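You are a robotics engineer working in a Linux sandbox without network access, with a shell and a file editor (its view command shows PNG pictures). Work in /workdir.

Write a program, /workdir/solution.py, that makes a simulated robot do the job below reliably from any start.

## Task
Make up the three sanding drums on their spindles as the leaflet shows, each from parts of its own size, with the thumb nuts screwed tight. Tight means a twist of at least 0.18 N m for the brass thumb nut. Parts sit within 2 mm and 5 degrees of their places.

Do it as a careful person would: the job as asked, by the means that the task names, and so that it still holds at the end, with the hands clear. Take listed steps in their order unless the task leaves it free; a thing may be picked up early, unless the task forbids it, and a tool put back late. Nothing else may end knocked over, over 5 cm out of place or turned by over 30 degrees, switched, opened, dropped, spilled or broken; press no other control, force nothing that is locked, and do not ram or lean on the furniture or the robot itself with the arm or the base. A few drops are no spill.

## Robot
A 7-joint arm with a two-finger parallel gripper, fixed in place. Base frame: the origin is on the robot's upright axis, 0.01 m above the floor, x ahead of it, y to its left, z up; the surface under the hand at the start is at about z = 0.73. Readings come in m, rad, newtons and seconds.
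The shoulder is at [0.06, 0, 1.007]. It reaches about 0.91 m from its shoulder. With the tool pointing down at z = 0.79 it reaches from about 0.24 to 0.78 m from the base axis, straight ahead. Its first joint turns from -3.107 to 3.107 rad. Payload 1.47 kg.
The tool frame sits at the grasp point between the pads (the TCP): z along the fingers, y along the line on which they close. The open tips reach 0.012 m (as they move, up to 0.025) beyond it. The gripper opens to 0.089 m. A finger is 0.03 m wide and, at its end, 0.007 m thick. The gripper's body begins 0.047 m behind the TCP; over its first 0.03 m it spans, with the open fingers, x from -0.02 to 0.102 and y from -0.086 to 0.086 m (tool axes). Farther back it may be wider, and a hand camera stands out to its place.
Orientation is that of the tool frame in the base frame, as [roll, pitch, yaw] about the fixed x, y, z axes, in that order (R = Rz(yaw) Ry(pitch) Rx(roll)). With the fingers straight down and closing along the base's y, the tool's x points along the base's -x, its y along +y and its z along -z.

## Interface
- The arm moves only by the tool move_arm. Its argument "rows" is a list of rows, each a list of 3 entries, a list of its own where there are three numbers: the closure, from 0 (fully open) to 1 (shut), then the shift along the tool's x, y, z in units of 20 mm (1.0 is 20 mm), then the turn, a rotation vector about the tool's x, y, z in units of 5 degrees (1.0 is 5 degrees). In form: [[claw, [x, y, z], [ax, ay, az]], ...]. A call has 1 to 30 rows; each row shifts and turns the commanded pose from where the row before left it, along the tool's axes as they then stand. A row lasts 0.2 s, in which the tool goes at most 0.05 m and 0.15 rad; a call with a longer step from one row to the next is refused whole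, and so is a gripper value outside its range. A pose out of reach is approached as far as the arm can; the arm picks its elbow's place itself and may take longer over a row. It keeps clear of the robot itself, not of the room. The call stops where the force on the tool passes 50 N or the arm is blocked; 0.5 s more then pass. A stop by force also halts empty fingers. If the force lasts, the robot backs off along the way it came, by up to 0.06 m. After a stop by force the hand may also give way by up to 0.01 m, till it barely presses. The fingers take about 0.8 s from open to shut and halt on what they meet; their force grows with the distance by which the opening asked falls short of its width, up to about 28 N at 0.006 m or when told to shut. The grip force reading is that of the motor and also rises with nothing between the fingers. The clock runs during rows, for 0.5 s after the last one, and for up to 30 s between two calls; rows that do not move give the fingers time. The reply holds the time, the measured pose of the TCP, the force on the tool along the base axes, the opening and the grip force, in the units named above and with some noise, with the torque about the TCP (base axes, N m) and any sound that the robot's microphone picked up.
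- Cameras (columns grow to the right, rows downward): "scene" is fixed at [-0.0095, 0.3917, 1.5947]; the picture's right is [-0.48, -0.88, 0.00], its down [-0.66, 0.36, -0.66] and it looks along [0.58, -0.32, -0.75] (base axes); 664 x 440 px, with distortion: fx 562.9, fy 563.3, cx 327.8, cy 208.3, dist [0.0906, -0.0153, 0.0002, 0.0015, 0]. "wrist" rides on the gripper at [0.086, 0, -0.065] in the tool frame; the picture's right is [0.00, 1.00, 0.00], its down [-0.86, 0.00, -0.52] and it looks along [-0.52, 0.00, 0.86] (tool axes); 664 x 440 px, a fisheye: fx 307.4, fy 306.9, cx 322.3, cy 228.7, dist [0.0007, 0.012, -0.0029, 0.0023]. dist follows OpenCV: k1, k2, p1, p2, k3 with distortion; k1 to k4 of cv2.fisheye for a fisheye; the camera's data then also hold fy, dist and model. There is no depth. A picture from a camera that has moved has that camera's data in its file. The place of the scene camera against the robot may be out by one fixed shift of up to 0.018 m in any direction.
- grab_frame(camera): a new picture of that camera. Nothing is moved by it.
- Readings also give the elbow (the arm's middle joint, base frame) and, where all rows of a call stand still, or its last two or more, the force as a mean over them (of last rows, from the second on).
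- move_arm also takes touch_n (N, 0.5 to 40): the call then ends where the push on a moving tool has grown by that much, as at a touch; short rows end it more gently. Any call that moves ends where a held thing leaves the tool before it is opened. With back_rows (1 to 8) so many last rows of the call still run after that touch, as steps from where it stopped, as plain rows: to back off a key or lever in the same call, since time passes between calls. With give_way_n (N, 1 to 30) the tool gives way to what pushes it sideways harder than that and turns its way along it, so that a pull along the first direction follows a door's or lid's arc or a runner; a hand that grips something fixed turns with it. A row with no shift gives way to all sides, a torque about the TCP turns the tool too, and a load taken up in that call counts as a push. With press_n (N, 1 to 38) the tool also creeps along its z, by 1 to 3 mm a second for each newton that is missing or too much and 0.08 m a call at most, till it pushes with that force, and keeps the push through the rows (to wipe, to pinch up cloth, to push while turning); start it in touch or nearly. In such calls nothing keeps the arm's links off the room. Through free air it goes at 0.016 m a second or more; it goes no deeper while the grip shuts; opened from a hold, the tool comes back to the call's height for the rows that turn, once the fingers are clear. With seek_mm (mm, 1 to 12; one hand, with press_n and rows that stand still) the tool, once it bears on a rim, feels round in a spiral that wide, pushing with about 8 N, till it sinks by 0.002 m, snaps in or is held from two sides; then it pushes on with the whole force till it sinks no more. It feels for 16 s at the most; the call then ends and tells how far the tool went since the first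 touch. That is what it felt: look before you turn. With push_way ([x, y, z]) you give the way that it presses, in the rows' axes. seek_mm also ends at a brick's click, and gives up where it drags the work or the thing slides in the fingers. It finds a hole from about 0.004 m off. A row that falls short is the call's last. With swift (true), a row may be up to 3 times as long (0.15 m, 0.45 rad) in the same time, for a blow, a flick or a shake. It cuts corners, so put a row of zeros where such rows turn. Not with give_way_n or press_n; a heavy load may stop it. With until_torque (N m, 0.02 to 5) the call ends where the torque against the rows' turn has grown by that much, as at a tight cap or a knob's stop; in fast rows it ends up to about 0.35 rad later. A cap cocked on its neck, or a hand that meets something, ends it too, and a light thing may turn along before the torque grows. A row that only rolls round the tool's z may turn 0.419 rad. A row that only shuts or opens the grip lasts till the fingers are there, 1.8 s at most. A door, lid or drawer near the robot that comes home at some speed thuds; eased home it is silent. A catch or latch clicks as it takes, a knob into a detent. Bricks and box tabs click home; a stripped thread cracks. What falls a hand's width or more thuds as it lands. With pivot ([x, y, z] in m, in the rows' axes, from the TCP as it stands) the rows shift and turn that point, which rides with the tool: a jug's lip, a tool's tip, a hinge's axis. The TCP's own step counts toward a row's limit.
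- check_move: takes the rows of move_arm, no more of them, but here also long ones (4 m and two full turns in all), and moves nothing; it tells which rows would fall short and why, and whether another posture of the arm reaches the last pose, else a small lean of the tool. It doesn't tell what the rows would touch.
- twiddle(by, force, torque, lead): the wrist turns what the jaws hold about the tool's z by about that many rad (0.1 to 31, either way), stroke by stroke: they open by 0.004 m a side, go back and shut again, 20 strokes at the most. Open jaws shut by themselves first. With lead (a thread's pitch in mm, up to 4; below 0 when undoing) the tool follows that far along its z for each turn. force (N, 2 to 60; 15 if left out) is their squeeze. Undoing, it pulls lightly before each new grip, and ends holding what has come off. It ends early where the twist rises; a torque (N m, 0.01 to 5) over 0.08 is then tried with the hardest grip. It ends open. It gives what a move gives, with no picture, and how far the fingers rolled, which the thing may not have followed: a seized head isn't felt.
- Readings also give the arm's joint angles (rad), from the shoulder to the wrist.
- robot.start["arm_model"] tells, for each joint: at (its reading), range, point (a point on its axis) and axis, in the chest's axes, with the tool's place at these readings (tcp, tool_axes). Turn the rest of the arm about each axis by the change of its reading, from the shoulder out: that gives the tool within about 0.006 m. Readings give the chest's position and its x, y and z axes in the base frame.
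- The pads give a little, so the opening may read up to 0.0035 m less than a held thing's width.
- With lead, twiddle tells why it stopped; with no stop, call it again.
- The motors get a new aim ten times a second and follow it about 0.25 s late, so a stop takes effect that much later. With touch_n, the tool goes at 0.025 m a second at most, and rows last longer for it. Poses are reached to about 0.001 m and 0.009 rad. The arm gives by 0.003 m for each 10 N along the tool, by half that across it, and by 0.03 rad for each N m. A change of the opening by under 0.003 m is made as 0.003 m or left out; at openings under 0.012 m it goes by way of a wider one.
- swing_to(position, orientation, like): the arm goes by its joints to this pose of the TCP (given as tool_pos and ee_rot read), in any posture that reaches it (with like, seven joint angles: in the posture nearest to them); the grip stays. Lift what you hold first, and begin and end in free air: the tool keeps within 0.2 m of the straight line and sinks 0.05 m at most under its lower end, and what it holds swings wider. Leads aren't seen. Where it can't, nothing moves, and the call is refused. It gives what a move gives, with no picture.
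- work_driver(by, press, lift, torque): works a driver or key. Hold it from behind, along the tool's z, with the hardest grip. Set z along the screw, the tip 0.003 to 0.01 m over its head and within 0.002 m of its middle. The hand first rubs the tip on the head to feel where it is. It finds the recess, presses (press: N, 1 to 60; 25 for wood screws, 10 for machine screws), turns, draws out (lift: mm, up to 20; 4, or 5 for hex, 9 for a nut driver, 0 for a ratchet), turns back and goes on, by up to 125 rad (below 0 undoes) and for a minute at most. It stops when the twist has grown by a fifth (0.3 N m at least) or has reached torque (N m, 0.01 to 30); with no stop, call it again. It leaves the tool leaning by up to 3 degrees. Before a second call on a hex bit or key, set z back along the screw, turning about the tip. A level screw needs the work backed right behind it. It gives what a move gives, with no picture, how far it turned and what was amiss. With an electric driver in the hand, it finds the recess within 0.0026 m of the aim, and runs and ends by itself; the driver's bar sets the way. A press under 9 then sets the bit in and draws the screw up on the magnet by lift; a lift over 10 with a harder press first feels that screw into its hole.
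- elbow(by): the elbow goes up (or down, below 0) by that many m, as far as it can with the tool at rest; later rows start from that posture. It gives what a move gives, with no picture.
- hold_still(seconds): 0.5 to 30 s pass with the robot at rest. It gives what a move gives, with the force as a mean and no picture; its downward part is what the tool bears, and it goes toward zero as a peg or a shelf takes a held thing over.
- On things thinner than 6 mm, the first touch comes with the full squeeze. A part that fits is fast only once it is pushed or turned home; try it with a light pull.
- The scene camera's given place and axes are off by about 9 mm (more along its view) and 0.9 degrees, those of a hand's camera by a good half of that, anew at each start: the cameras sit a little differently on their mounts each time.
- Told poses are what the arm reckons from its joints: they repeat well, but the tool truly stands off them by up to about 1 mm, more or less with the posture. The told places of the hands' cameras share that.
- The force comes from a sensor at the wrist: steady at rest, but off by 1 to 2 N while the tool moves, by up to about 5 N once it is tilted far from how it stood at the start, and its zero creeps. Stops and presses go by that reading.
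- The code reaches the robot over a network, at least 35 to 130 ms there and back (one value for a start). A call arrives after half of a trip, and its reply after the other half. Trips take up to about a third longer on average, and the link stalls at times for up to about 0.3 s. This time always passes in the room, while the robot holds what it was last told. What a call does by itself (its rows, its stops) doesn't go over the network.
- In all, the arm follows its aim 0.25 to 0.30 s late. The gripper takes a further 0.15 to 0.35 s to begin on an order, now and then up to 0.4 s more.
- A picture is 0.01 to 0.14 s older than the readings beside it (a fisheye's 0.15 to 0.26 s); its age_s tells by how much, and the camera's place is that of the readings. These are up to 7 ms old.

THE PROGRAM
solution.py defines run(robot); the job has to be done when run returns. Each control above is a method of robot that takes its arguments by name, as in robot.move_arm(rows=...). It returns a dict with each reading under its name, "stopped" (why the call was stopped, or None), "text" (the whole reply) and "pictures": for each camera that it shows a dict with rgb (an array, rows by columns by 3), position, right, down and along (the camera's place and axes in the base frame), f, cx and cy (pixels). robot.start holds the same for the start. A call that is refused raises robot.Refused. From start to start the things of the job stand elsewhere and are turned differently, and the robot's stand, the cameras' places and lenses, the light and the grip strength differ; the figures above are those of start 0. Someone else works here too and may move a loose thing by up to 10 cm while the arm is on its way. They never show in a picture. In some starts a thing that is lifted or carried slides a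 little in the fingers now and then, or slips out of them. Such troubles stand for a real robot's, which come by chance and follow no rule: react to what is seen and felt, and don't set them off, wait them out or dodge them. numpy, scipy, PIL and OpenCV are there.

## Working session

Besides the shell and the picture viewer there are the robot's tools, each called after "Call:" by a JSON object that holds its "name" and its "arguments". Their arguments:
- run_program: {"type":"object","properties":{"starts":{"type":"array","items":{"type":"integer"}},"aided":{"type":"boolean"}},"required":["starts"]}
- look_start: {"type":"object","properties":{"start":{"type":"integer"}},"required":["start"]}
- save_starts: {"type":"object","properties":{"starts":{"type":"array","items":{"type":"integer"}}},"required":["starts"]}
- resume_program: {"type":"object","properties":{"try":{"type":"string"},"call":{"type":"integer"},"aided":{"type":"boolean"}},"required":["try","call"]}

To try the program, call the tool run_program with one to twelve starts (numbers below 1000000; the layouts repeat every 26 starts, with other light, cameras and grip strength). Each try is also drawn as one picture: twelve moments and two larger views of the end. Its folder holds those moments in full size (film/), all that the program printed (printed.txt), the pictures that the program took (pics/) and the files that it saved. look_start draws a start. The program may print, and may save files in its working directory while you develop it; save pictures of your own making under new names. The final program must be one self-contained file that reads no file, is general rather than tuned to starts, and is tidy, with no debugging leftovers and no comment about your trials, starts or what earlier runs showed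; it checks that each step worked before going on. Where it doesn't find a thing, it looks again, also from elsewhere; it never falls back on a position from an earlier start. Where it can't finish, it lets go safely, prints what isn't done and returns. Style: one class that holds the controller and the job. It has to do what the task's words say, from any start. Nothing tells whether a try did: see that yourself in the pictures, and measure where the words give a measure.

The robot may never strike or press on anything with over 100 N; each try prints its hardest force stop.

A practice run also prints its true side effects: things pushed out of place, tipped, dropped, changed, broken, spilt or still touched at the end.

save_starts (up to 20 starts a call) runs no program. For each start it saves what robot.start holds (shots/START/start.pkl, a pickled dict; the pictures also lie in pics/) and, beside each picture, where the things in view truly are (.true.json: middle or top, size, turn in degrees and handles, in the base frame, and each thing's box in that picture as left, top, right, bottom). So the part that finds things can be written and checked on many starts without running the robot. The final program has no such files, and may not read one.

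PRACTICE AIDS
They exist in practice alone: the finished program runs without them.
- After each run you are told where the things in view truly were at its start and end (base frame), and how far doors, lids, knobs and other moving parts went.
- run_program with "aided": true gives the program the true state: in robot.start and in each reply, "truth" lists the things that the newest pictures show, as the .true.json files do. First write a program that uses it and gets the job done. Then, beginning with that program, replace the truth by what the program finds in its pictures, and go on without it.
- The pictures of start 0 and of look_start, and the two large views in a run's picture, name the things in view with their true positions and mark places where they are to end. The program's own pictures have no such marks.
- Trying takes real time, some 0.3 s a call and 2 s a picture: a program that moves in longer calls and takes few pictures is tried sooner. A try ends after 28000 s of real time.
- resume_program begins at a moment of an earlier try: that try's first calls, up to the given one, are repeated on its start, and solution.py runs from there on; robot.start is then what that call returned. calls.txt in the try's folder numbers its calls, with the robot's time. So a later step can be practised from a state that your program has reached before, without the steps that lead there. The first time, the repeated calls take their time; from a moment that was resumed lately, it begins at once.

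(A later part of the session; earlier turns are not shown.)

```bash
cd /workdir && wc -l src/*.py dev/*.py && cat src/a_geom.py src/a_geom2.py src/b_vision.py
```

```text
   74 src/a_geom.py
   25 src/a_geom2.py
  119 src/b_vision.py
   97 src/c_board.py
   20 src/d_like.py
  175 src/e_parts.py
  232 src/f_scene.py
  416 src/g_job.py
   41 dev/base.py
   37 dev/collect.py
    4 dev/ed.py
   44 dev/exp1.py
   12 dev/exp2.py
    9 dev/exp3.py
   40 dev/lib.py
   12 dev/mont.py
   97 dev/spy.py
   23 dev/t_conf.py
   24 dev/t_dims.py
   11 dev/t_hand.py
   21 dev/t_nut.py
   30 dev/t_nut2.py
   23 dev/t_parts.py
   15 dev/t_slip.py
   79 dev/vis0.py
 1680 total
"""Makes up three sanding drums: flanges, rubber drums, sleeves, washers, thumb nuts."""
import re
from types import SimpleNamespace as Record

import cv2
import numpy as np
from scipy import ndimage
from scipy.spatial import cKDTree
from scipy.spatial.transform import Rotation

UP = np.array([0.0, 0.0, 1.0])
SHOULDER = np.array([0.06, 0.0, 1.007])
FULL_OPENING, PALM_DEPTH = 0.0889, 0.047
STILL = [[0, 0, 0], [0, 0, 0]]
LEVEL_AXES = np.array([[np.cos(a), np.sin(a), 0.0] for a in np.arange(12) * np.pi / 12])
SURE = 1.05  # the score of edges plus colour from which a match is believed


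def turn(vector):
    return Rotation.from_rotvec(vector).as_matrix()


def wrap(angle):
    return (angle + np.pi) % (2 * np.pi) - np.pi


def unit(v):
    return v / (np.linalg.norm(v, axis=-1, keepdims=True) + 1e-12)


def bearing(p):
    return np.arctan2(p[1] - SHOULDER[1], p[0] - SHOULDER[0])


def radius(p):
    return np.hypot(p[1] - SHOULDER[1], p[0] - SHOULDER[0])


def polar(angle, r, z):
    return np.array([SHOULDER[0] + r * np.cos(angle), SHOULDER[1] + r * np.sin(angle), z])


def attitude(side, tilt=0.0):
    """Tool axes with the camera on the azimuth `side` and the fingers tilted that way."""
    return turn([0, 0, side]) @ turn([0, -tilt, 0]) @ np.diag([1.0, -1.0, -1.0])


def tip_reach(opening):
    """How far the finger tips, which swing on links, reach beyond the TCP."""
    return np.sqrt(0.055 ** 2 - (0.0355 - (FULL_OPENING - opening) / 2) ** 2) - 0.0296


def aim_view(view, mount):
    """Set a picture's camera pose from the told one and the camera's error on its mount."""
    view.p = view.told_p + view.told_axes @ mount[:3]
    view.axes = view.told_axes @ turn(mount[3:])


def project(view, points):
    q = (points - view.p) @ view.axes
    r = np.hypot(q[..., 0], q[..., 1]) + 1e-12
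    t = np.arctan2(r, q[..., 2])
    k, t2 = view.dist, t * t
    bent = t * (1 + t2 * (k[0] + t2 * (k[1] + t2 * (k[2] + t2 * k[3]))))
    return q[..., :2] * (bent / r)[..., None] * view.focal + view.centre


def sample(image, uv, smooth=cv2.INTER_LINEAR):
    """The image's values at pixel positions of any array shape; zero outside it."""
    flat = uv.reshape(-1, 2).astype(np.float32)
    padded = np.zeros((-(-len(flat) // 512) * 512 + 512, 2), np.float32)
    padded[:len(flat)] = flat
    out = cv2.remap(image, padded.reshape(-1, 512, 2), None, smooth)
    return out.reshape((-1,) + image.shape[2:])[:len(flat)].reshape(uv.shape[:-1] + image.shape[2:])


# The things of the job (m). The board's x runs from the small spindle to the large one, its y to the back.
BOARD_HALF, BOARD_MIDDLE, BOARD_HEIGHT = (0.1439, 0.0507), -0.0068, 0.022
SPINDLE_X, SPINDLE_RADIUS, SPINDLE_HEIGHT = (-0.095, -0.005, 0.090), 0.004, 0.0746
RAIL_HALF, RAIL_FOOT, RIDGE_HALF, RAIL_HEIGHT = (0.095, 0.015), 0.004, 0.005, 0.014
LEAFLET_HALF, LEAFLET_LENGTH, LEAFLET_DEPTH = 0.21, 0.297, 0.193
LEAFLET_SLOPE = np.array([0.0, 0.45, 0.893])
THREAD_PITCH_MM, THREAD_LENGTH = 1.25, 0.0075
TWIST_ASKED, TWIST_ENOUGH = 0.27, 0.22


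def kinds(name, stuffs, radii, h, seat, bores=(0.0049,) * 3, bevel=0.0, collar=0.0):
    """The three sizes of a part: a bored cylinder whose underside ends `seat` above the board."""
    return [Record(name=name, size=size, spindle=x, stuff=stuff, r=r, h=h, seat=seat,
                   bore=bore, bevel=bevel, collar=collar)
            for size, x, stuff, r, bore in zip(("small", "medium", "large"), SPINDLE_X, stuffs, radii, bores)]


STEPS = (kinds("flange", ["green"] * 3, (0.0156, 0.0221, 0.0286), 0.009, 0.0)
         + kinds("drum", ["rubber"] * 3, (0.0127, 0.0190, 0.0254), 0.046, 0.009, (0.0043,) * 3, bevel=0.0013)
         + kinds("sleeve", ("yellow", "red", "blue"), (0.0149, 0.0212, 0.0276), 0.045, 0.009,
                 (0.0133, 0.0196, 0.0260))
         + kinds("washer", ["steel"] * 3, (0.0103, 0.0166, 0.0230), 0.003, 0.055)
         + kinds("nut", ["yellow"] * 3, [0.0126] * 3, 0.0103, 0.058, collar=0.0047))


def hand_boxes(opening):
    """The hand as boxes in the tool frame: ((x0, x1), (y0, y1), (z0, z1)), fingers first."""
    t, y = tip_reach(opening), opening / 2
    finger = [((-0.015, 0.015), (y, y + 0.007), (t - 0.018, t)),
              ((-0.016, 0.016), (y, y + 0.013), (t - 0.042, t - 0.016)),
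              ((-0.016, 0.016), (y, y + 0.024), (t - 0.052, t - 0.033)),
              ((-0.016, 0.016), (y, y + 0.035), (t - 0.062, t - 0.046)),
              ((-0.016, 0.016), (y, y + 0.045), (-0.100, t - 0.055))]
    other = [(x, (-b, -a), z) for x, (a, b), z in finger]
    body = [((-0.021, 0.021), (-0.052, 0.052), (-0.077, -0.047)),
            ((-0.060, 0.042), (-0.058, 0.058), (-0.160, -0.077)),
            ((0.066, 0.108), (-0.021, 0.021), (-0.100, -0.055)),
            ((0.040, 0.080), (-0.010, 0.010), (-0.130, -0.085)),
            ((-0.045, 0.045), (-0.045, 0.045), (-0.300, -0.160))]
    return np.array(finger + other + body)


def mask_hand(view, margin):
    """Mark the pixels that lie in the lens's circle and are not hidden by the hand."""
    rows, cols = view.rgb.shape[:2]
    hidden = np.ones((rows, cols), np.uint8)
    cv2.circle(hidden, (cols // 2, rows // 2), cols // 2 - 6, 0, -1)
    hand = np.zeros_like(hidden)
    for box in hand_boxes(view.opening)[:11]:
        corners = np.stack(np.meshgrid(*[np.linspace(a, b, 3) for a, b in box]), -1).reshape(-1, 3)
        uv = project(view, view.tool_p + corners @ view.tool_axes.T)
        cv2.fillConvexPoly(hand, cv2.convexHull(np.round(uv).astype(np.int32)), 1)
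    hidden |= cv2.dilate(hand, np.ones((2 * margin + 1, 2 * margin + 1), np.uint8))
    hidden[:3] = hidden[-3:] = 1
    view.clear = 1 - hidden


def circle(centre, u, v, r, angles):
    """Points on a circle with their tangents and outward directions, shape (n, 3, 3)."""
    c, s = np.cos(angles)[:, None], np.sin(angles)[:, None]
    return np.stack([centre + r * (c * u + s * v), c * v - s * u, c * u + s * v], 1)


def line(a, b, outward, n):
    t = (np.arange(n)[:, None] + 0.5) / n
    return np.stack([a + t * (b - a), np.tile(unit(b - a), (n, 1)), np.tile(outward, (n, 1))], 1)


def rectangle(centre, u, v, half_u, half_v, n_u, n_v):
    sides = [line(centre + s * half_v * v - half_u * u, centre + s * half_v * v + half_u * u, s * v, n_u)
             for s in (-1, 1)]
    ends = [line(centre + s * half_u * u - half_v * v, centre + s * half_u * u + half_v * v, s * u, n_v)
            for s in (-1, 1)]
    return np.concatenate(sides + ends)


def image_normals(view, contour):
    """Where a contour lies in a picture, and its outward normals there."""
    points = contour[:, 0]
    uv = project(view, points)
    along = unit(project(view, points + 1e-4 * contour[:, 1]) - uv)
    normal = np.stack([-along[:, 1], along[:, 0]], -1)
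    outward = project(view, points + 1e-4 * contour[:, 2]) - uv
    return uv, normal * np.where((normal * outward).sum(1) < 0, -1, 1)[:, None]


def find_edges(view, contour, reach, inside=None, rising=None):
    """Look across a contour for the sharpest change of colour, or fall of the map `inside`.

    At the points for which `rising` holds a mix of red, green and blue, only its rise outward counts.
    Gives the edge pixels, the normals, which points are in view and which have an edge.
    """
    uv, normal = image_normals(view, contour)
    steps = np.arange(-reach - 1.0, reach + 1.01, 0.5)
    across = uv[:, None] + steps[:, None] * normal[:, None]
    seen = sample(view.clear, across, cv2.INTER_NEAREST).all(1)
    if inside is None:
        profile = sample(view.light, across, cv2.INTER_CUBIC)
        change = profile[:, 2:] - profile[:, :-2]
        grey = change.mean(2, keepdims=True)
        slope = np.linalg.norm(grey + 2.0 * (change - grey), axis=2)
        floor = 0.006 + 0.08 * profile.mean((1, 2))
        if rising is not None:
            slope = np.where(rising.any(1)[:, None], (change * rising[:, None]).sum(2), slope)
    else:
        profile = sample(inside, across)
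        slope, floor = profile[:, :-2] - profile[:, 2:], 0.1
    best = slope.argmax(1)
    at = np.clip(best, 1, slope.shape[1] - 2)
    a, b, c = (slope[np.arange(len(at)), at + k] for k in (-1, 0, 1))
    shift = steps[at + 1] + 0.25 * (c - a) / np.maximum(2 * b - a - c, 1e-6)
    return uv + shift[:, None] * normal, normal, seen, seen & (best == at) & (b > floor)


def ramp(x, low, high):
    return np.clip((x - low) / (high - low), 0, 1).astype(np.float32)


def table_colour(rgb):
    """The colour of the grey table: that of the most common tint in the picture."""
    pixels = cv2.blur(rgb, (5, 5))[::4, ::4].reshape(-1, 3).astype(np.float32)
    pixels = pixels[pixels.mean(1) > 0.6 * np.percentile(pixels.mean(1), 70)] + 1
    tint = np.log(pixels[:, [0, 2]] / pixels[:, 1:2])
    greyish = tint[:, 0] - tint[:, 1] < np.percentile(tint[:, 0] - tint[:, 1], 15) + 0.12
    return np.median(pixels[greyish], 0)


def make_view(picture, tool_p, tool_axes, opening, mount, margin):
    axes = np.array([picture["right"], picture["down"], picture["along"]], float).T
    view = Record(rgb=np.ascontiguousarray(picture["rgb"], np.uint8),
                  told_p=np.array(picture["position"], float),
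                  told_axes=Rotation.from_matrix(axes).as_matrix(),
                  focal=np.array([picture["f"], picture["fy"]], float),
                  centre=np.array([picture["cx"], picture["cy"]], float),
                  dist=np.array(picture["dist"], float),
                  tool_p=tool_p, tool_axes=tool_axes, opening=opening, maps={})
    balanced = view.rgb.astype(np.float32) / table_colour(view.rgb)
    view.tone = cv2.GaussianBlur(balanced, (0, 0), 0.7)
    view.light = cv2.GaussianBlur(balanced ** 2.2, (0, 0), 0.7)
    aim_view(view, mount)
    mask_hand(view, margin)
    return view
```

```bash
cd /workdir && cat src/c_board.py src/d_like.py src/e_parts.py
```

```text
def robust_fit(residual, x, prior, sigma, scale, rounds=3):
    """Gauss-Newton on pixel residuals with soft rejection of outliers and a prior on x."""
    for _ in range(rounds):
        r = residual(x)
        jacobian = np.stack([(residual(x + step) - r) / 1e-6 for step in np.eye(len(x)) * 1e-6], 1)
        weight = 1 / (1 + (r / scale) ** 2) ** 2 / 0.5 ** 2
        normal = jacobian.T @ (jacobian * weight[:, None]) + np.diag(sigma ** -2.0)
        x = x - np.linalg.solve(normal, jacobian.T @ (weight * r) + (x - prior) / sigma ** 2)
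    return x


def plane_grid(centre, half, step):
    """Points of a level square around `centre`; rows run along x and columns along y."""
    g = np.arange(-round(half / step), round(half / step) + 1) * step
    return centre + np.stack(np.meshgrid(g, g, [0.0], indexing="ij"), -1)[:, :, 0]


def board_frame(pose):
    """Origin (on top, in line with the spindles) and axes (x to the large end, y to the back)."""
    return np.array(pose[:3]), turn([0, 0, pose[3]])


def board_contour(eye, rim_only):
    """Edges of the board in its own frame, as seen from `eye`: rim, label, screws, spindles."""
    x, y, z = np.eye(3)
    edges = [rectangle(BOARD_MIDDLE * y, x, y, *BOARD_HALF, 16, 8)]
    if rim_only:
        return edges[0]
    edges.append(rectangle(-0.04515 * y, x, y, 0.1403, 0.008, 24, 3))
    angles = np.arange(10) * np.pi / 5
    edges += [circle(a * x + b * y, x, y, 0.0038, angles) for a in (-0.133, 0.133) for b in (0.0329, -0.0251)]
    for foot in np.outer(SPINDLE_X, x):
        across = np.cross(z, unit((eye - foot) * [1, 1, 0]))
        edges += [line(foot + s * SPINDLE_RADIUS + 0.006 * z, foot + s * SPINDLE_RADIUS + 0.072 * z, s, 12)
                  for s in (across, -across)]
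        edges.append(circle(foot + SPINDLE_HEIGHT * z, x, y, 0.00295, angles))
    return np.concatenate(edges)


def placed(contour, origin, axes):
    out = contour @ axes.T
    out[:, 0] += origin
    return out


def spot_board(view, height):
    """The best match of a wooden board with a label along its front: score and pose."""
    step = 0.004
    grid = plane_grid(np.array([view.p[0], view.p[1], height]), 0.5, step)
    uv = project(view, grid)
    wood = (2 * sample(likeness(view, "wood"), uv) - 1) * sample(view.clear, uv)
    patch = plane_grid(np.zeros(3), 0.18, step)
    best = (-1.0, None)
    for yaw in np.radians(np.arange(-200, 20, 2.0)):
        local = patch @ turn([0, 0, yaw])
        x, y = np.abs(local[..., 0]), local[..., 1]
        outside = np.maximum(x - BOARD_HALF[0], np.abs(y - BOARD_MIDDLE) - BOARD_HALF[1])
        top = (outside < 0) & (y > -0.037)
        around = (outside > 0) & (outside < 0.016) | (x < 0.14) & (np.abs(y + 0.045) < 0.008)
        kernel = (top / top.sum() - around / around.sum()).astype(np.float32) / 2
        score = cv2.filter2D(wood, -1, kernel, borderType=cv2.BORDER_CONSTANT)
        at = np.unravel_index(score.argmax(), score.shape)
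        if score[at] > best[0]:
            best = (score[at], np.append(grid[at], yaw))
    return best


def calibrate(views, pose):
    """Fit the board's pose and the camera's error on its mount to many pictures of the board."""
    x = prior = np.concatenate([pose, np.zeros(6 + 3 * len(views))])
    sigma = np.concatenate([[0.05, 0.05, 0.02, 0.2], [0.005] * 3, [0.01] * 3, [0.0002] * (3 * len(views))])
    for reach, rim_only in ((14, True), (10, True), (6, True), (3, False), (3, False), (2, False), (2, False)):
        found = []
        for k, view in enumerate(views):
            aim_view(view, x[4:10])
            origin, axes = board_frame(x)
            contour = board_contour((view.p - origin) @ axes, rim_only)
            if rim_only:
                facing = (contour[:, 2] * ((view.p - origin) @ axes - contour[:, 0])).sum(1) > 0
                contour[facing, 0, 2] -= BOARD_HEIGHT
            uv, normal, seen, good = find_edges(view, placed(contour, origin + x[10 + 3 * k:13 + 3 * k], axes),
                                                reach, likeness(view, "wood") if rim_only else None)
            found.append((contour[good, 0], uv[good], normal[good], seen.sum()))

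        def residual(x):
            origin, axes = board_frame(x)
            errors = []
            for view, (points, uv, normal, _), sway in zip(views, found, x[10:].reshape(-1, 3)):
                aim_view(view, x[4:10])
                errors.append(((project(view, origin + sway + points @ axes.T) - uv) * normal).sum(1))
            return np.concatenate(errors)

        x = robust_fit(residual, x, prior, sigma, reach * (0.7 if rim_only else 0.3))
    agreement = (np.abs(residual(x)) < 0.5).sum() / max(sum(f[3] for f in found), 1)
    return x[:4], x[4:10], agreement


def likeness(view, stuff):
    """A map from 0 to 1 of how much each pixel looks like that stuff."""
    if stuff not in view.maps:
        r, g, b = np.moveaxis(np.log(view.tone + 0.06), 2, 0)
        red, yellow, light = r - g, g - b, view.tone.mean(2)
        view.maps[stuff] = {
            "wood": lambda: ramp(red + yellow, 0.2, 0.35) * ramp(red, 0.0, 0.1),
            "green": lambda: ramp(-red, 0.07, 0.16) * ramp(yellow, -0.05, 0.03),
            "rubber": lambda: (ramp(light, 0.68, 0.42) * (0.5 + 0.5 * ramp(light, 0.5, 0.28))
                               * ramp(np.hypot(red - 0.03, yellow), 0.22, 0.13)),
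            "yellow": lambda: ramp(yellow, 0.3, 0.42) * ramp(red, -0.08, 0.0),
            "red": lambda: ramp(red, 0.27, 0.38) * ramp(red - yellow, 0.05, 0.15),
            "blue": lambda: ramp(-red - yellow, 0.12, 0.24) * ramp(-yellow, 0.04, 0.12),
            "steel": lambda: ramp(-yellow, 0.015, 0.045) * ramp(light, 0.5, 0.65),
            "paper": lambda: ramp(light, 1.05, 1.25) * ramp(np.hypot(red, yellow), 0.16, 0.1),
            "table": lambda: ramp(np.hypot(red, yellow), 0.07, 0.04) * ramp(light, 0.55, 0.7),
        }[stuff]()
    return view.maps[stuff]


def facing(eye, centres, axes, r):
    """Frames of cylinders turned to the eye: the axis, the side that faces it, the third
    direction, and half the angle of the wall that is in sight."""
    to_eye = eye - centres
    axes = axes * np.where((to_eye * axes).sum(-1, keepdims=True) < 0, -1, 1)
    aside = to_eye - (to_eye * axes).sum(-1, keepdims=True) * axes
    half = np.arccos(np.minimum(r / (np.linalg.norm(aside, axis=-1) + 1e-9), 1))
    return axes, unit(aside), np.cross(axes, unit(aside)), half


def colour_score(view, kind, centres, axes):
    """For many poses of a part: how well it fills a patch of its colour, and how much that counts."""
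    a, u, v, half = (q[:, None] for q in facing(view.p, centres, axes, kind.r))
    centres = centres[:, None]
    sight = unit(view.p - centres)
    pad = 0.001 + 2 * np.linalg.norm(view.p - centres, axis=2, keepdims=True) / view.focal[0]

    def spokes(angles):
        return np.cos(angles)[..., None] * u + np.sin(angles)[..., None] * v

    def mean_at(points, weights):
        uv = project(view, points)
        seen = weights * sample(view.clear, uv, cv2.INTER_NEAREST)
        total = seen.sum(1) + 1e-12
        return (seen * sample(likeness(view, kind.stuff), uv)).sum(1) / total, total

    fan = spokes(half * np.linspace(-0.7, 0.7, 5))
    round_about = spokes((np.arange(12)[None] + 0.5) * np.pi / 6)
    steep = np.abs((sight * a).sum(2))
    wall = 2 * kind.r * kind.h * np.sqrt(1 - np.minimum(steep, 1) ** 2) * np.sin(half)
    face = np.pi * kind.r ** 2 * steep
    points = [centres + kind.r * fan + z * kind.h * a for z in (-0.38, 0, 0.38)]
    weights = [np.repeat(wall / 15, 15, 1)]
    if kind.name != "sleeve":
        points.append(centres + kind.h / 2 * a + (0.65 * kind.r + 0.35 * kind.bore) * round_about)
        weights.append(np.repeat(face / 12, 12, 1))
    inside, area = mean_at(np.concatenate(points, 1), np.concatenate(weights, 1))
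    near = (round_about * u).sum(2, keepdims=True) > np.cos(half)[..., None]
    rim = centres + kind.r * round_about + np.where(near, -0.5, 0.5) * kind.h * a
    outward = unit(np.cross(np.cross(a, round_about), sight))
    around = [rim + pad * outward] + [centres + s * (kind.r + pad) * v + z * kind.h * a
                                      for s in (-1, 1) for z in (-0.2, 0.2)]
    outside, _ = mean_at(np.concatenate(around, 1), 1.0)
    shown = wall if kind.name == "sleeve" else wall + face
    return inside - outside, ramp(area / (shown[:, 0] + 1e-9), 0.3, 0.7) * ramp(shown / (wall + face), 0.1, 0.3)[:, 0]


def joint_score(views, kind, centres, axes):
    """The colour score over several pictures; near ones count most."""
    total = count = 0
    for view in views:
        score, weight = colour_score(view, kind, centres, axes)
        weight = weight * unit(view.p - centres)[:, 2] ** (4 if len(views) > 1 else 0)
        total, count = total + score * weight, count + weight
    return total / (count + 0.05)


def part_contour(eye, kind, centre, axis):
    """The edges of a part that an eye sees, and the colour that rises across those of a sleeve's buff rim."""
    a, u, v, half = facing(eye, centre, axis, kind.r)
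    top, foot = (centre + s * (kind.h / 2 - kind.bevel) * a for s in (1, -1))
    near, far = np.linspace(-half, half, 24), np.linspace(half, 2 * np.pi - half, 32)
    wall = kind.h * np.linalg.norm(np.cross(unit(eye - centre), a)) / np.linalg.norm(eye - centre)
    thin = kind.name == "washer"
    edges, rim, rising = [], [], []
    if kind.name == "sleeve":
        rim.append(circle(top, u, v, kind.bore, far))
        rising += [[2.2, 0.0, -2.0]] * len(far)
    else:
        hole = np.linspace(-1.7, 1.7, 10) if thin else np.arange(16) * np.pi / 8
        edges += [circle(top, u, v, kind.r, far), circle(top, u, v, kind.bore, hole)]
    if half > 0:
        edges.append(circle(top if thin else foot, u, v, kind.r, near))
    if half > 0 and wall > 0.02 and not thin:
        side = [np.cos(half) * u + s * np.sin(half) * v for s in (-1, 1)]
        edges += [line(foot + kind.r * s, top + kind.r * s, s, int(1 + kind.h / 0.004)) for s in side]
        if kind.name == "sleeve":
            rim.append(circle(top, u, v, kind.r - 0.0003, 0.8 * near) * [[1], [1], [-1]])
            rising += [[0.6, 0.6, 0.6]] * len(near)
        else:
            edges.append(circle(top, u, v, kind.r, 0.7 * near[::2]))
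    contour = np.concatenate(rim + edges)
    return contour, np.array(rising + [[0.0] * 3] * (len(contour) - len(rising)))


def fit_part(views, kind, centre, axis, give, frame=np.eye(3), reaches=(4, 3, 2)):
    """Fit a part's pose to its edges; `give` is the doubt about its shift and turn in `frame`.

    Gives the centre, the axis and the share of its outline that lies on edges.
    """
    x = np.zeros(6)
    for reach in reaches:
        found = []
        origin, axes = centre + frame @ x[:3], turn(frame @ x[3:])
        for view in views:
            contour, rising = part_contour((view.p - origin) @ axes, kind, np.zeros(3), axis)
            uv, normal, seen, good = find_edges(view, placed(contour, origin, axes), reach, rising=rising)
            found.append((view, contour[good, 0], uv[good], normal[good], seen.sum()))

        def residual(x):
            origin, axes = centre + frame @ x[:3], turn(frame @ x[3:])
            return np.concatenate([((project(view, origin + points @ axes.T) - uv) * normal).sum(1)
                                   for view, points, uv, normal, _ in found])

        x = robust_fit(residual, x, np.zeros(6), np.maximum(give, 1e-6), 0.4 * reach)
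    agreement = (np.abs(residual(x)) < 0.8).sum() / max(sum(f[4] for f in found), 30)
    return centre + frame @ x[:3], turn(frame @ x[3:]) @ axis, agreement


def search_part(views, kind, centres, axes, count):
    """The best matches of a part among the given poses, each refined by its edges."""
    vote = count_seen = 0
    for view in views:
        uv = project(view, centres + kind.r * unit((view.p - centres) * [1, 1, 0]) * 0.7)
        seen = sample(view.clear, uv, cv2.INTER_NEAREST)
        near = cv2.dilate(likeness(view, kind.stuff), np.ones((5, 5), np.uint8))
        vote, count_seen = vote + seen * sample(near, uv), count_seen + seen
    centres = centres[vote > 0.3 * np.maximum(count_seen, 1)]
    if not len(centres):
        return []
    centres, axes = np.repeat(centres, len(axes), 0), np.tile(axes, (len(centres), 1))
    scores = joint_score(views, kind, centres, axes)
    matches = []
    while len(matches) < count and scores.max() > 0.25:
        centre, axis = centres[scores.argmax()], axes[scores.argmax()]
        scores[np.linalg.norm(centres - centre, axis=1) < 1.6 * kind.r] = -1
        fine = plane_grid(centre, 0.003, 0.00075).reshape(-1, 3)
        centre = fine[joint_score(views, kind, fine, axis[None]).argmax()]
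        close = [v for v in views if sample(v.clear, project(v, centre), cv2.INTER_NEAREST)] or views
        close = sorted(close, key=lambda v: np.linalg.norm(v.p - centre))[:4]
        centre, axis, edges = fit_part(close, kind, centre, axis, np.array([0.003, 0.003, 0, 0, 0, 0.2]))
        colour = joint_score(views, kind, centre[None], axis[None])[0]
        matches.append(Record(kind=kind, centre=centre, axis=axis, edges=edges, colour=colour,
                              score=edges + colour))
    return sorted(matches, key=lambda m: -m.score)


def settle(views, match):
    """Refine a match in all its freedoms, for a part that may lean on something."""
    kind = match.kind
    centre, axis, edges = fit_part(views, kind, match.centre, match.axis,
                                   np.array([0.004] * 3 + [0.3] * 3), reaches=(6, 4, 3, 2))
    if edges < match.edges + 0.08:
        return match
    return Record(kind=kind, centre=centre, axis=-axis if axis[2] < 0 and not kind.collar else axis, edges=edges,
                  score=edges + joint_score(views, kind, centre[None], axis[None])[0] - 0.08)


def confirm(view, part):
    """Whether a picture shows the part close to where it should be; if so, refines its place."""
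    give = np.array([0.003, 0.003, 0, 0, 0, 0.1])
    centre, axis, edges = max((fit_part([view], part.kind, part.centre, part.axis, give, reaches=reaches)
                               for reaches in ((3, 2, 2), (7, 4, 3, 2))), key=lambda fit: fit[2])
    colour = colour_score(view, part.kind, centre[None], axis[None])[0][0]
    there = edges > 0.6 or edges > 0.35 and edges + colour > 0.75
    if there:
        part.centre, part.axis = centre, axis
    return there


def pose_in_hand(view, kind, centre, axis):
    """Where a held part is in the tool frame: as given, unless the picture shows that it has slid."""
    def fit(shift, swing, give, reaches):
        found, pointing, edges = fit_part(
            [view], kind, view.tool_p + view.tool_axes @ (centre + shift), view.tool_axes @ turn([0, swing, 0]) @ axis,
            np.array(give), view.tool_axes, reaches)
        return edges, (found - view.tool_p) @ view.tool_axes * [1, 0, 1], pointing @ view.tool_axes

    unmoved = fit(0, 0, [0.0001, 0.0005, 0.0001, 0, 0, 0], (3, 2))
    starts = [(np.array([d, 0, d]), swing) for d in np.arange(-4, 5) * 0.0016
              for swing in ((-0.3, -0.15, 0, 0.15, 0.3) if kind.h > 0.02 else (-0.2, 0, 0.2))]
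    moved = max((fit(*start, [0.002, 0.0005, 0.002, 0, 0.08, 0], (6, 4, 3, 2)) for start in starts), key=lambda f: f[0])
    return (moved if moved[0] > unmoved[0] + 0.33 else unmoved)[1:]
```

```bash
cd /workdir && cat src/f_scene.py
```

```text
def seen_as(views, stuff, points):
    """How much points look like that stuff, as a mean over the pictures that show them."""
    total = count = 0
    for view in views:
        uv = project(view, points)
        weight = sample(view.clear, uv, cv2.INTER_NEAREST) * unit(view.p - points)[..., 2] ** 6
        total, count = total + weight * sample(likeness(view, stuff), uv), count + weight
    return total / (count + 1e-4)


def best_pose(score, pose, spans):
    """Search ever finer grids of level poses (x, y, z, yaw) round `pose` for the best score."""
    for shrink, n in ((1, 11), (0.25, 7), (0.08, 7)):
        steps = np.linspace(-shrink, shrink, n)
        grid = np.stack(np.meshgrid(steps, steps, [0], steps), -1).reshape(-1, 4) * spans
        grid[:, :3] = grid[:, :3] @ turn([0, 0, pose[3]]).T
        poses = pose + grid
        axes = Rotation.from_rotvec(poses[:, 3:] * UP).as_matrix()
        scores = score(lambda local: poses[:, None, :3] + local @ axes.transpose(0, 2, 1))
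        pose = poses[scores.argmax()]
    return pose, scores.max()


def find_leaflet(views, guess):
    """The pose of the middle of the leaflet's lower edge, from the outline of its white face."""
    x = np.eye(3)[0]
    outline = np.concatenate([line(-LEAFLET_HALF * x, LEAFLET_HALF * x, -LEAFLET_SLOPE, 16)] + [
        line(s * LEAFLET_HALF, s * LEAFLET_HALF + 0.12 * LEAFLET_SLOPE, s, 6) for s in (x, -x)])
    inside, outside = (np.concatenate([outline[:, 0] + s * d * outline[:, 2] for d in (0.003, 0.012)])
                       for s in (-1, 1))
    return best_pose(lambda at: (seen_as(views, "paper", at(inside)) - seen_as(views, "paper", at(outside))).mean(1),
                     guess, np.array([0.08, 0.07, 0, 0.25]))


def find_rail(views, guess):
    """The pose of the wooden rail on which the washers lie."""
    outline = rectangle(RAIL_FOOT * UP, *np.eye(3)[:2], *RAIL_HALF, 16, 5)
    inside, outside = (np.concatenate([outline[:, 0] + s * d * outline[:, 2] for d in (0.0015, 0.005)])
                       for s in (-1, 1))
    return best_pose(lambda at: -(seen_as(views, "table", at(inside)) + seen_as(views, "wood", at(outside))).mean(1),
                     guess, np.array([0.04, 0.02, 0, 0.12]))


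def spread(low, high, step):
    return np.linspace(low, high, int(np.ceil((high - low) / step)) + 1)


def block_points(pose, xs, ys, zs):
    origin, axes = board_frame(pose)
    return origin + np.stack(np.meshgrid(xs, ys, zs), -1).reshape(-1, 3) @ axes.T


def cylinder_points(centre, axis, r, h):
    u = unit(np.cross(axis, np.eye(3)[np.abs(axis).argmin()]))
    angles = spread(0, 2 * np.pi, 0.004 / r)
    return np.concatenate([circle(centre + z * axis, u, np.cross(axis, u), r, angles)[:, 0]
                           for z in spread(-h / 2, h / 2, 0.012)])


def part_points(part):
    return cylinder_points(part.centre, part.axis, part.kind.r, part.kind.h)


def leaflet_points(pose):
    """Points on the leaflet's face and on the side edges of the prop behind it."""
    origin, axes = board_frame(pose)
    top = LEAFLET_LENGTH * LEAFLET_SLOPE
    face = [t * top + [x, 0, 0] for t in np.linspace(0, 1, 31) for x in spread(-LEAFLET_HALF, LEAFLET_HALF, 0.012)]
    prop = [t * top + [s * LEAFLET_HALF, w * (1 - t) * LEAFLET_DEPTH, 0]
            for t in np.linspace(0, 1, 21) for w in np.linspace(0, 1, 15) for s in (-1, 1)]
    return origin + np.array(face + prop) @ axes.T


def board_points(pose):
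    origin, axes = board_frame(pose)
    xs, ys = (spread(-half, half, 0.006) for half in BOARD_HALF)
    spindles = [cylinder_points(origin + x * axes[:, 0] + SPINDLE_HEIGHT / 2 * UP, UP, SPINDLE_RADIUS, SPINDLE_HEIGHT)
                for x in SPINDLE_X]
    return np.concatenate([block_points(pose, xs, ys + BOARD_MIDDLE, [0.0])] + spindles)


def rail_points(pose):
    xs = spread(-RAIL_HALF[0], RAIL_HALF[0], 0.004)
    return np.concatenate([block_points(pose, xs, spread(-half, half, 0.005), [z])
                           for half, z in ((RAIL_HALF[1], RAIL_FOOT), (RIDGE_HALF, RAIL_HEIGHT))])


def level_gap(points, others):
    """For each point, how far the nearest of the others is in plan view."""
    return cKDTree(others[:, :2]).query(points[..., :2])[0]


def apart(points, thing):
    """Which points lie beyond the patch of table that a thing hides or shades."""
    return level_gap(points, thing) > 0.018 + 0.6 * min(np.ptp(thing[:, 2]), 0.05)


def clutter_points(views, board, known):
    """Points for whatever is neither bare table nor known; big things at the back count as tall."""
    step = 0.006
    origin, axes = board_frame(board)
    local = plane_grid(-BOARD_HEIGHT * UP, 0.66, step)[:, 50:-45]
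    grid = origin + local @ axes.T
    strange = np.all([seen_as(views, "table", grid) < 0.6] + [apart(grid, thing) for thing in known], 0)
    filled = ndimage.binary_closing(np.pad(strange, 4, "edge"), iterations=3)
    depth = step * ndimage.distance_transform_edt(filled)[4:-4, 4:-4]
    grid[..., 2] += 0.018 + np.clip(2 * depth - 0.024, 0, 0.2) * (local[..., 1] > 0.1)
    return grid[strange & (depth < 0.12)]


def wrist_point(p, axes):
    """Where the forearm ends when the arm reaches for this tool pose."""
    flange = p - 0.247 * axes[:, 2]
    back = SHOULDER - flange
    return flange + 0.076 * unit(back - (back @ axes[:, 2]) * axes[:, 2])


def stretch(p, axes):
    return np.linalg.norm(wrist_point(p, axes) - SHOULDER)


def in_reach(p, axes):
    return 0.22 < stretch(p, axes) < 0.638 and radius(wrist_point(p, axes)) > 0.17


def above(p, axes, z):
    """The place at height z over p, drawn in as far as the arm's reach needs."""
    for r in radius(p) - np.arange(0, 0.1, 0.003):
        if stretch(polar(bearing(p), r, z), axes) < 0.638:
            break
    return polar(bearing(p), r, z)


def clearance(points, p, axes, opening):
    """The least gap between points and the hand or forearm; the body counts as 4 mm bigger."""
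    local = (points - p) @ axes
    local = local[(np.abs(local[:, :2]).max(1) < 0.13) & (local[:, 2] < 0.045)]
    boxes = hand_boxes(opening)
    beyond = np.abs(local[:, None] - boxes.mean(2)) - np.ptp(boxes, axis=2) / 2
    gaps = np.linalg.norm(np.maximum(beyond, 0), axis=2) + np.minimum(beyond.max(2), 0)
    gaps[:, 10:] -= 0.004
    wrist = wrist_point(p, axes)
    forearm = wrist + np.outer([0, 0.06, 0.12], unit(SHOULDER - wrist))
    return min(gaps.min(initial=0.02), np.linalg.norm(points[:, None] - forearm, axis=2).min(initial=1) - 0.06)


def way_down(points, p, axes, opening, z, least):
    """The clearance of the hand on its way down from height z; gives up once it is below `least`."""
    top, gap = above(p, axes, z), 1.0
    inward = [polar(bearing(top), radius(top) - back, z) for back in (0.04, 0.08, 0.12) if radius(top) - back > 0.6]
    for place in [p + t * (top - p) for t in (0, 0.25, 0.5, 0.75, 1)] + inward:
        gap = min(gap, clearance(points, place, axes, opening))
        if gap < least:
            break
    return gap


def lowest_tip(axes, opening):
    """From the TCP to the lowest point of the finger tips."""
    return axes @ [-0.015 * np.sign(axes[2, 0].round(2)), 0, tip_reach(opening)]


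def grasp_place(part, axes, width, floor):
    """The TCP that has the part's middle just inside the pads and the tips off the floor."""
    corner = lowest_tip(axes, width)
    drop = corner - (tip_reach(width) - min(0.0035 + part.kind.collar / 4, part.kind.h - 0.0005)) * axes[:, 2]
    room = max(part.centre[2] - floor - min(0.0016, part.kind.h / 6), 0)
    return part.centre + drop * min(1, room / -drop[2]) - corner


def grasp_choices(part):
    """Groups of (side, tilt, lean, width), the handiest first; tilting on by `lean` stands the part up."""
    kind, slant = part.kind, np.arccos(np.clip(part.axis[2], -1, 1))
    tilts = np.radians([0, 15, -15, 25, -28, 35, 43, 50, 57])
    heading = np.arctan2(part.axis[1], part.axis[0])
    if np.sin(slant) < 0.06:
        ways = [(bearing(part.centre) + side, np.pi / 2 * (slant > 1)) for side in np.radians(range(-150, 151, 10))]
    else:
        ways = [(heading, slant), (heading + np.pi, -slant)] + [(heading + np.pi, np.pi - slant)] * (not kind.collar)
    for tilt in tilts:
        yield [(side, tilt, lean, 2 * kind.r) for side, lean in ways if lean and -0.5 < tilt + lean < 1.12]
    for tilt in tilts:
        yield [(side, tilt, 0.0, 2 * kind.r) for side, _ in ways]
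        if abs(part.axis[2]) < 0.25:
            yield [(heading + side, tilt, 0.0, kind.h + kind.collar) for side in (-np.pi / 2, np.pi / 2)]


def plan_grasp(part, points, floor, z, failed=()):
    """The handiest grasp that keeps clear of the points, else the one with the most room."""
    points = points[(points[:, 2] > floor + 0.001) & (np.linalg.norm(points - part.centre, axis=1) < 0.45)]
    tall = np.ptp(part_points(part)[:, 2]) > 0.02
    shifts = [(0.008, 0, 0), (0.004, 0, 0)] + [(0.004, 0, 0.008)] * (part.kind.h * abs(part.axis[2]) > 0.03)
    best = None
    for choices in grasp_choices(part):
        for margin, aside, higher in shifts + [(0.004, aside, 0) for aside in (0.005, -0.005, 0.01, -0.01)]:
            for side, tilt, lean, width in choices:
                axes, swivel = attitude(side, tilt), abs(wrap(side - bearing(part.centre)))
                middle = grasp_place(part, axes, width, floor)
                p = middle + turn([0, 0, side]) @ [aside, 0, higher]
                if (swivel > 2.7 or not (in_reach(middle, axes) and in_reach(p, axes)) or aside and tilt and not tall
                        or any(np.trace(axes.T @ tried) > 2.85 for tried in failed)):
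                    continue
                least = best.merit + 0.001 * swivel if best else -1
                gap = way_down(points, p, axes, width + 2 * margin, z, least)
                if gap > least:
                    best = Record(p=p, axes=axes, width=width, opening=width + 2 * margin, tilt=tilt, lean=lean, gap=gap,
                                  merit=gap - 0.001 * swivel, square=not (tilt or aside) and part.axis[2] > 0.998)
            if best and best.gap > 0.003:
                return best
    return best


def at_rest(kind, spot, axis):
    """How a part comes to rest on a spot if it is let go there with its axis pointing so."""
    if abs(axis[2]) < 0.7:
        return Record(kind=kind, centre=spot + kind.r * UP, axis=unit(axis * [1, 1, 0]))
    if axis[2] < 0 and kind.collar:
        return Record(kind=kind, centre=spot + kind.h / 2 * UP, axis=-UP)
    return Record(kind=kind, centre=spot + (kind.collar + kind.h / 2) * UP, axis=UP)


def arc(start, end):
    """Poses from one to another that swing round the shoulder and keep the wrist in its range."""
    a, b = (np.array([bearing(p), radius(p), p[2], wrap(np.arctan2(axes[0, 1], -axes[1, 1]) - bearing(p)),
                      np.arctan2(axes[2, 0], -axes[2, 2])]) for p, axes in (start, end))
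    d = b - a
    length = np.linalg.norm([d[0] * max(a[1], b[1]), d[1], d[2]])
    n = int(max(length / 0.028, np.hypot(d[0] + d[3], d[4]) / 0.085)) + 1
    return [(polar(*q[:3]), attitude(q[0] + q[3], q[4]))
            for q in a + d * (0.5 - 0.5 * np.cos(np.pi * np.arange(1, n + 1) / n))[:, None]]
```

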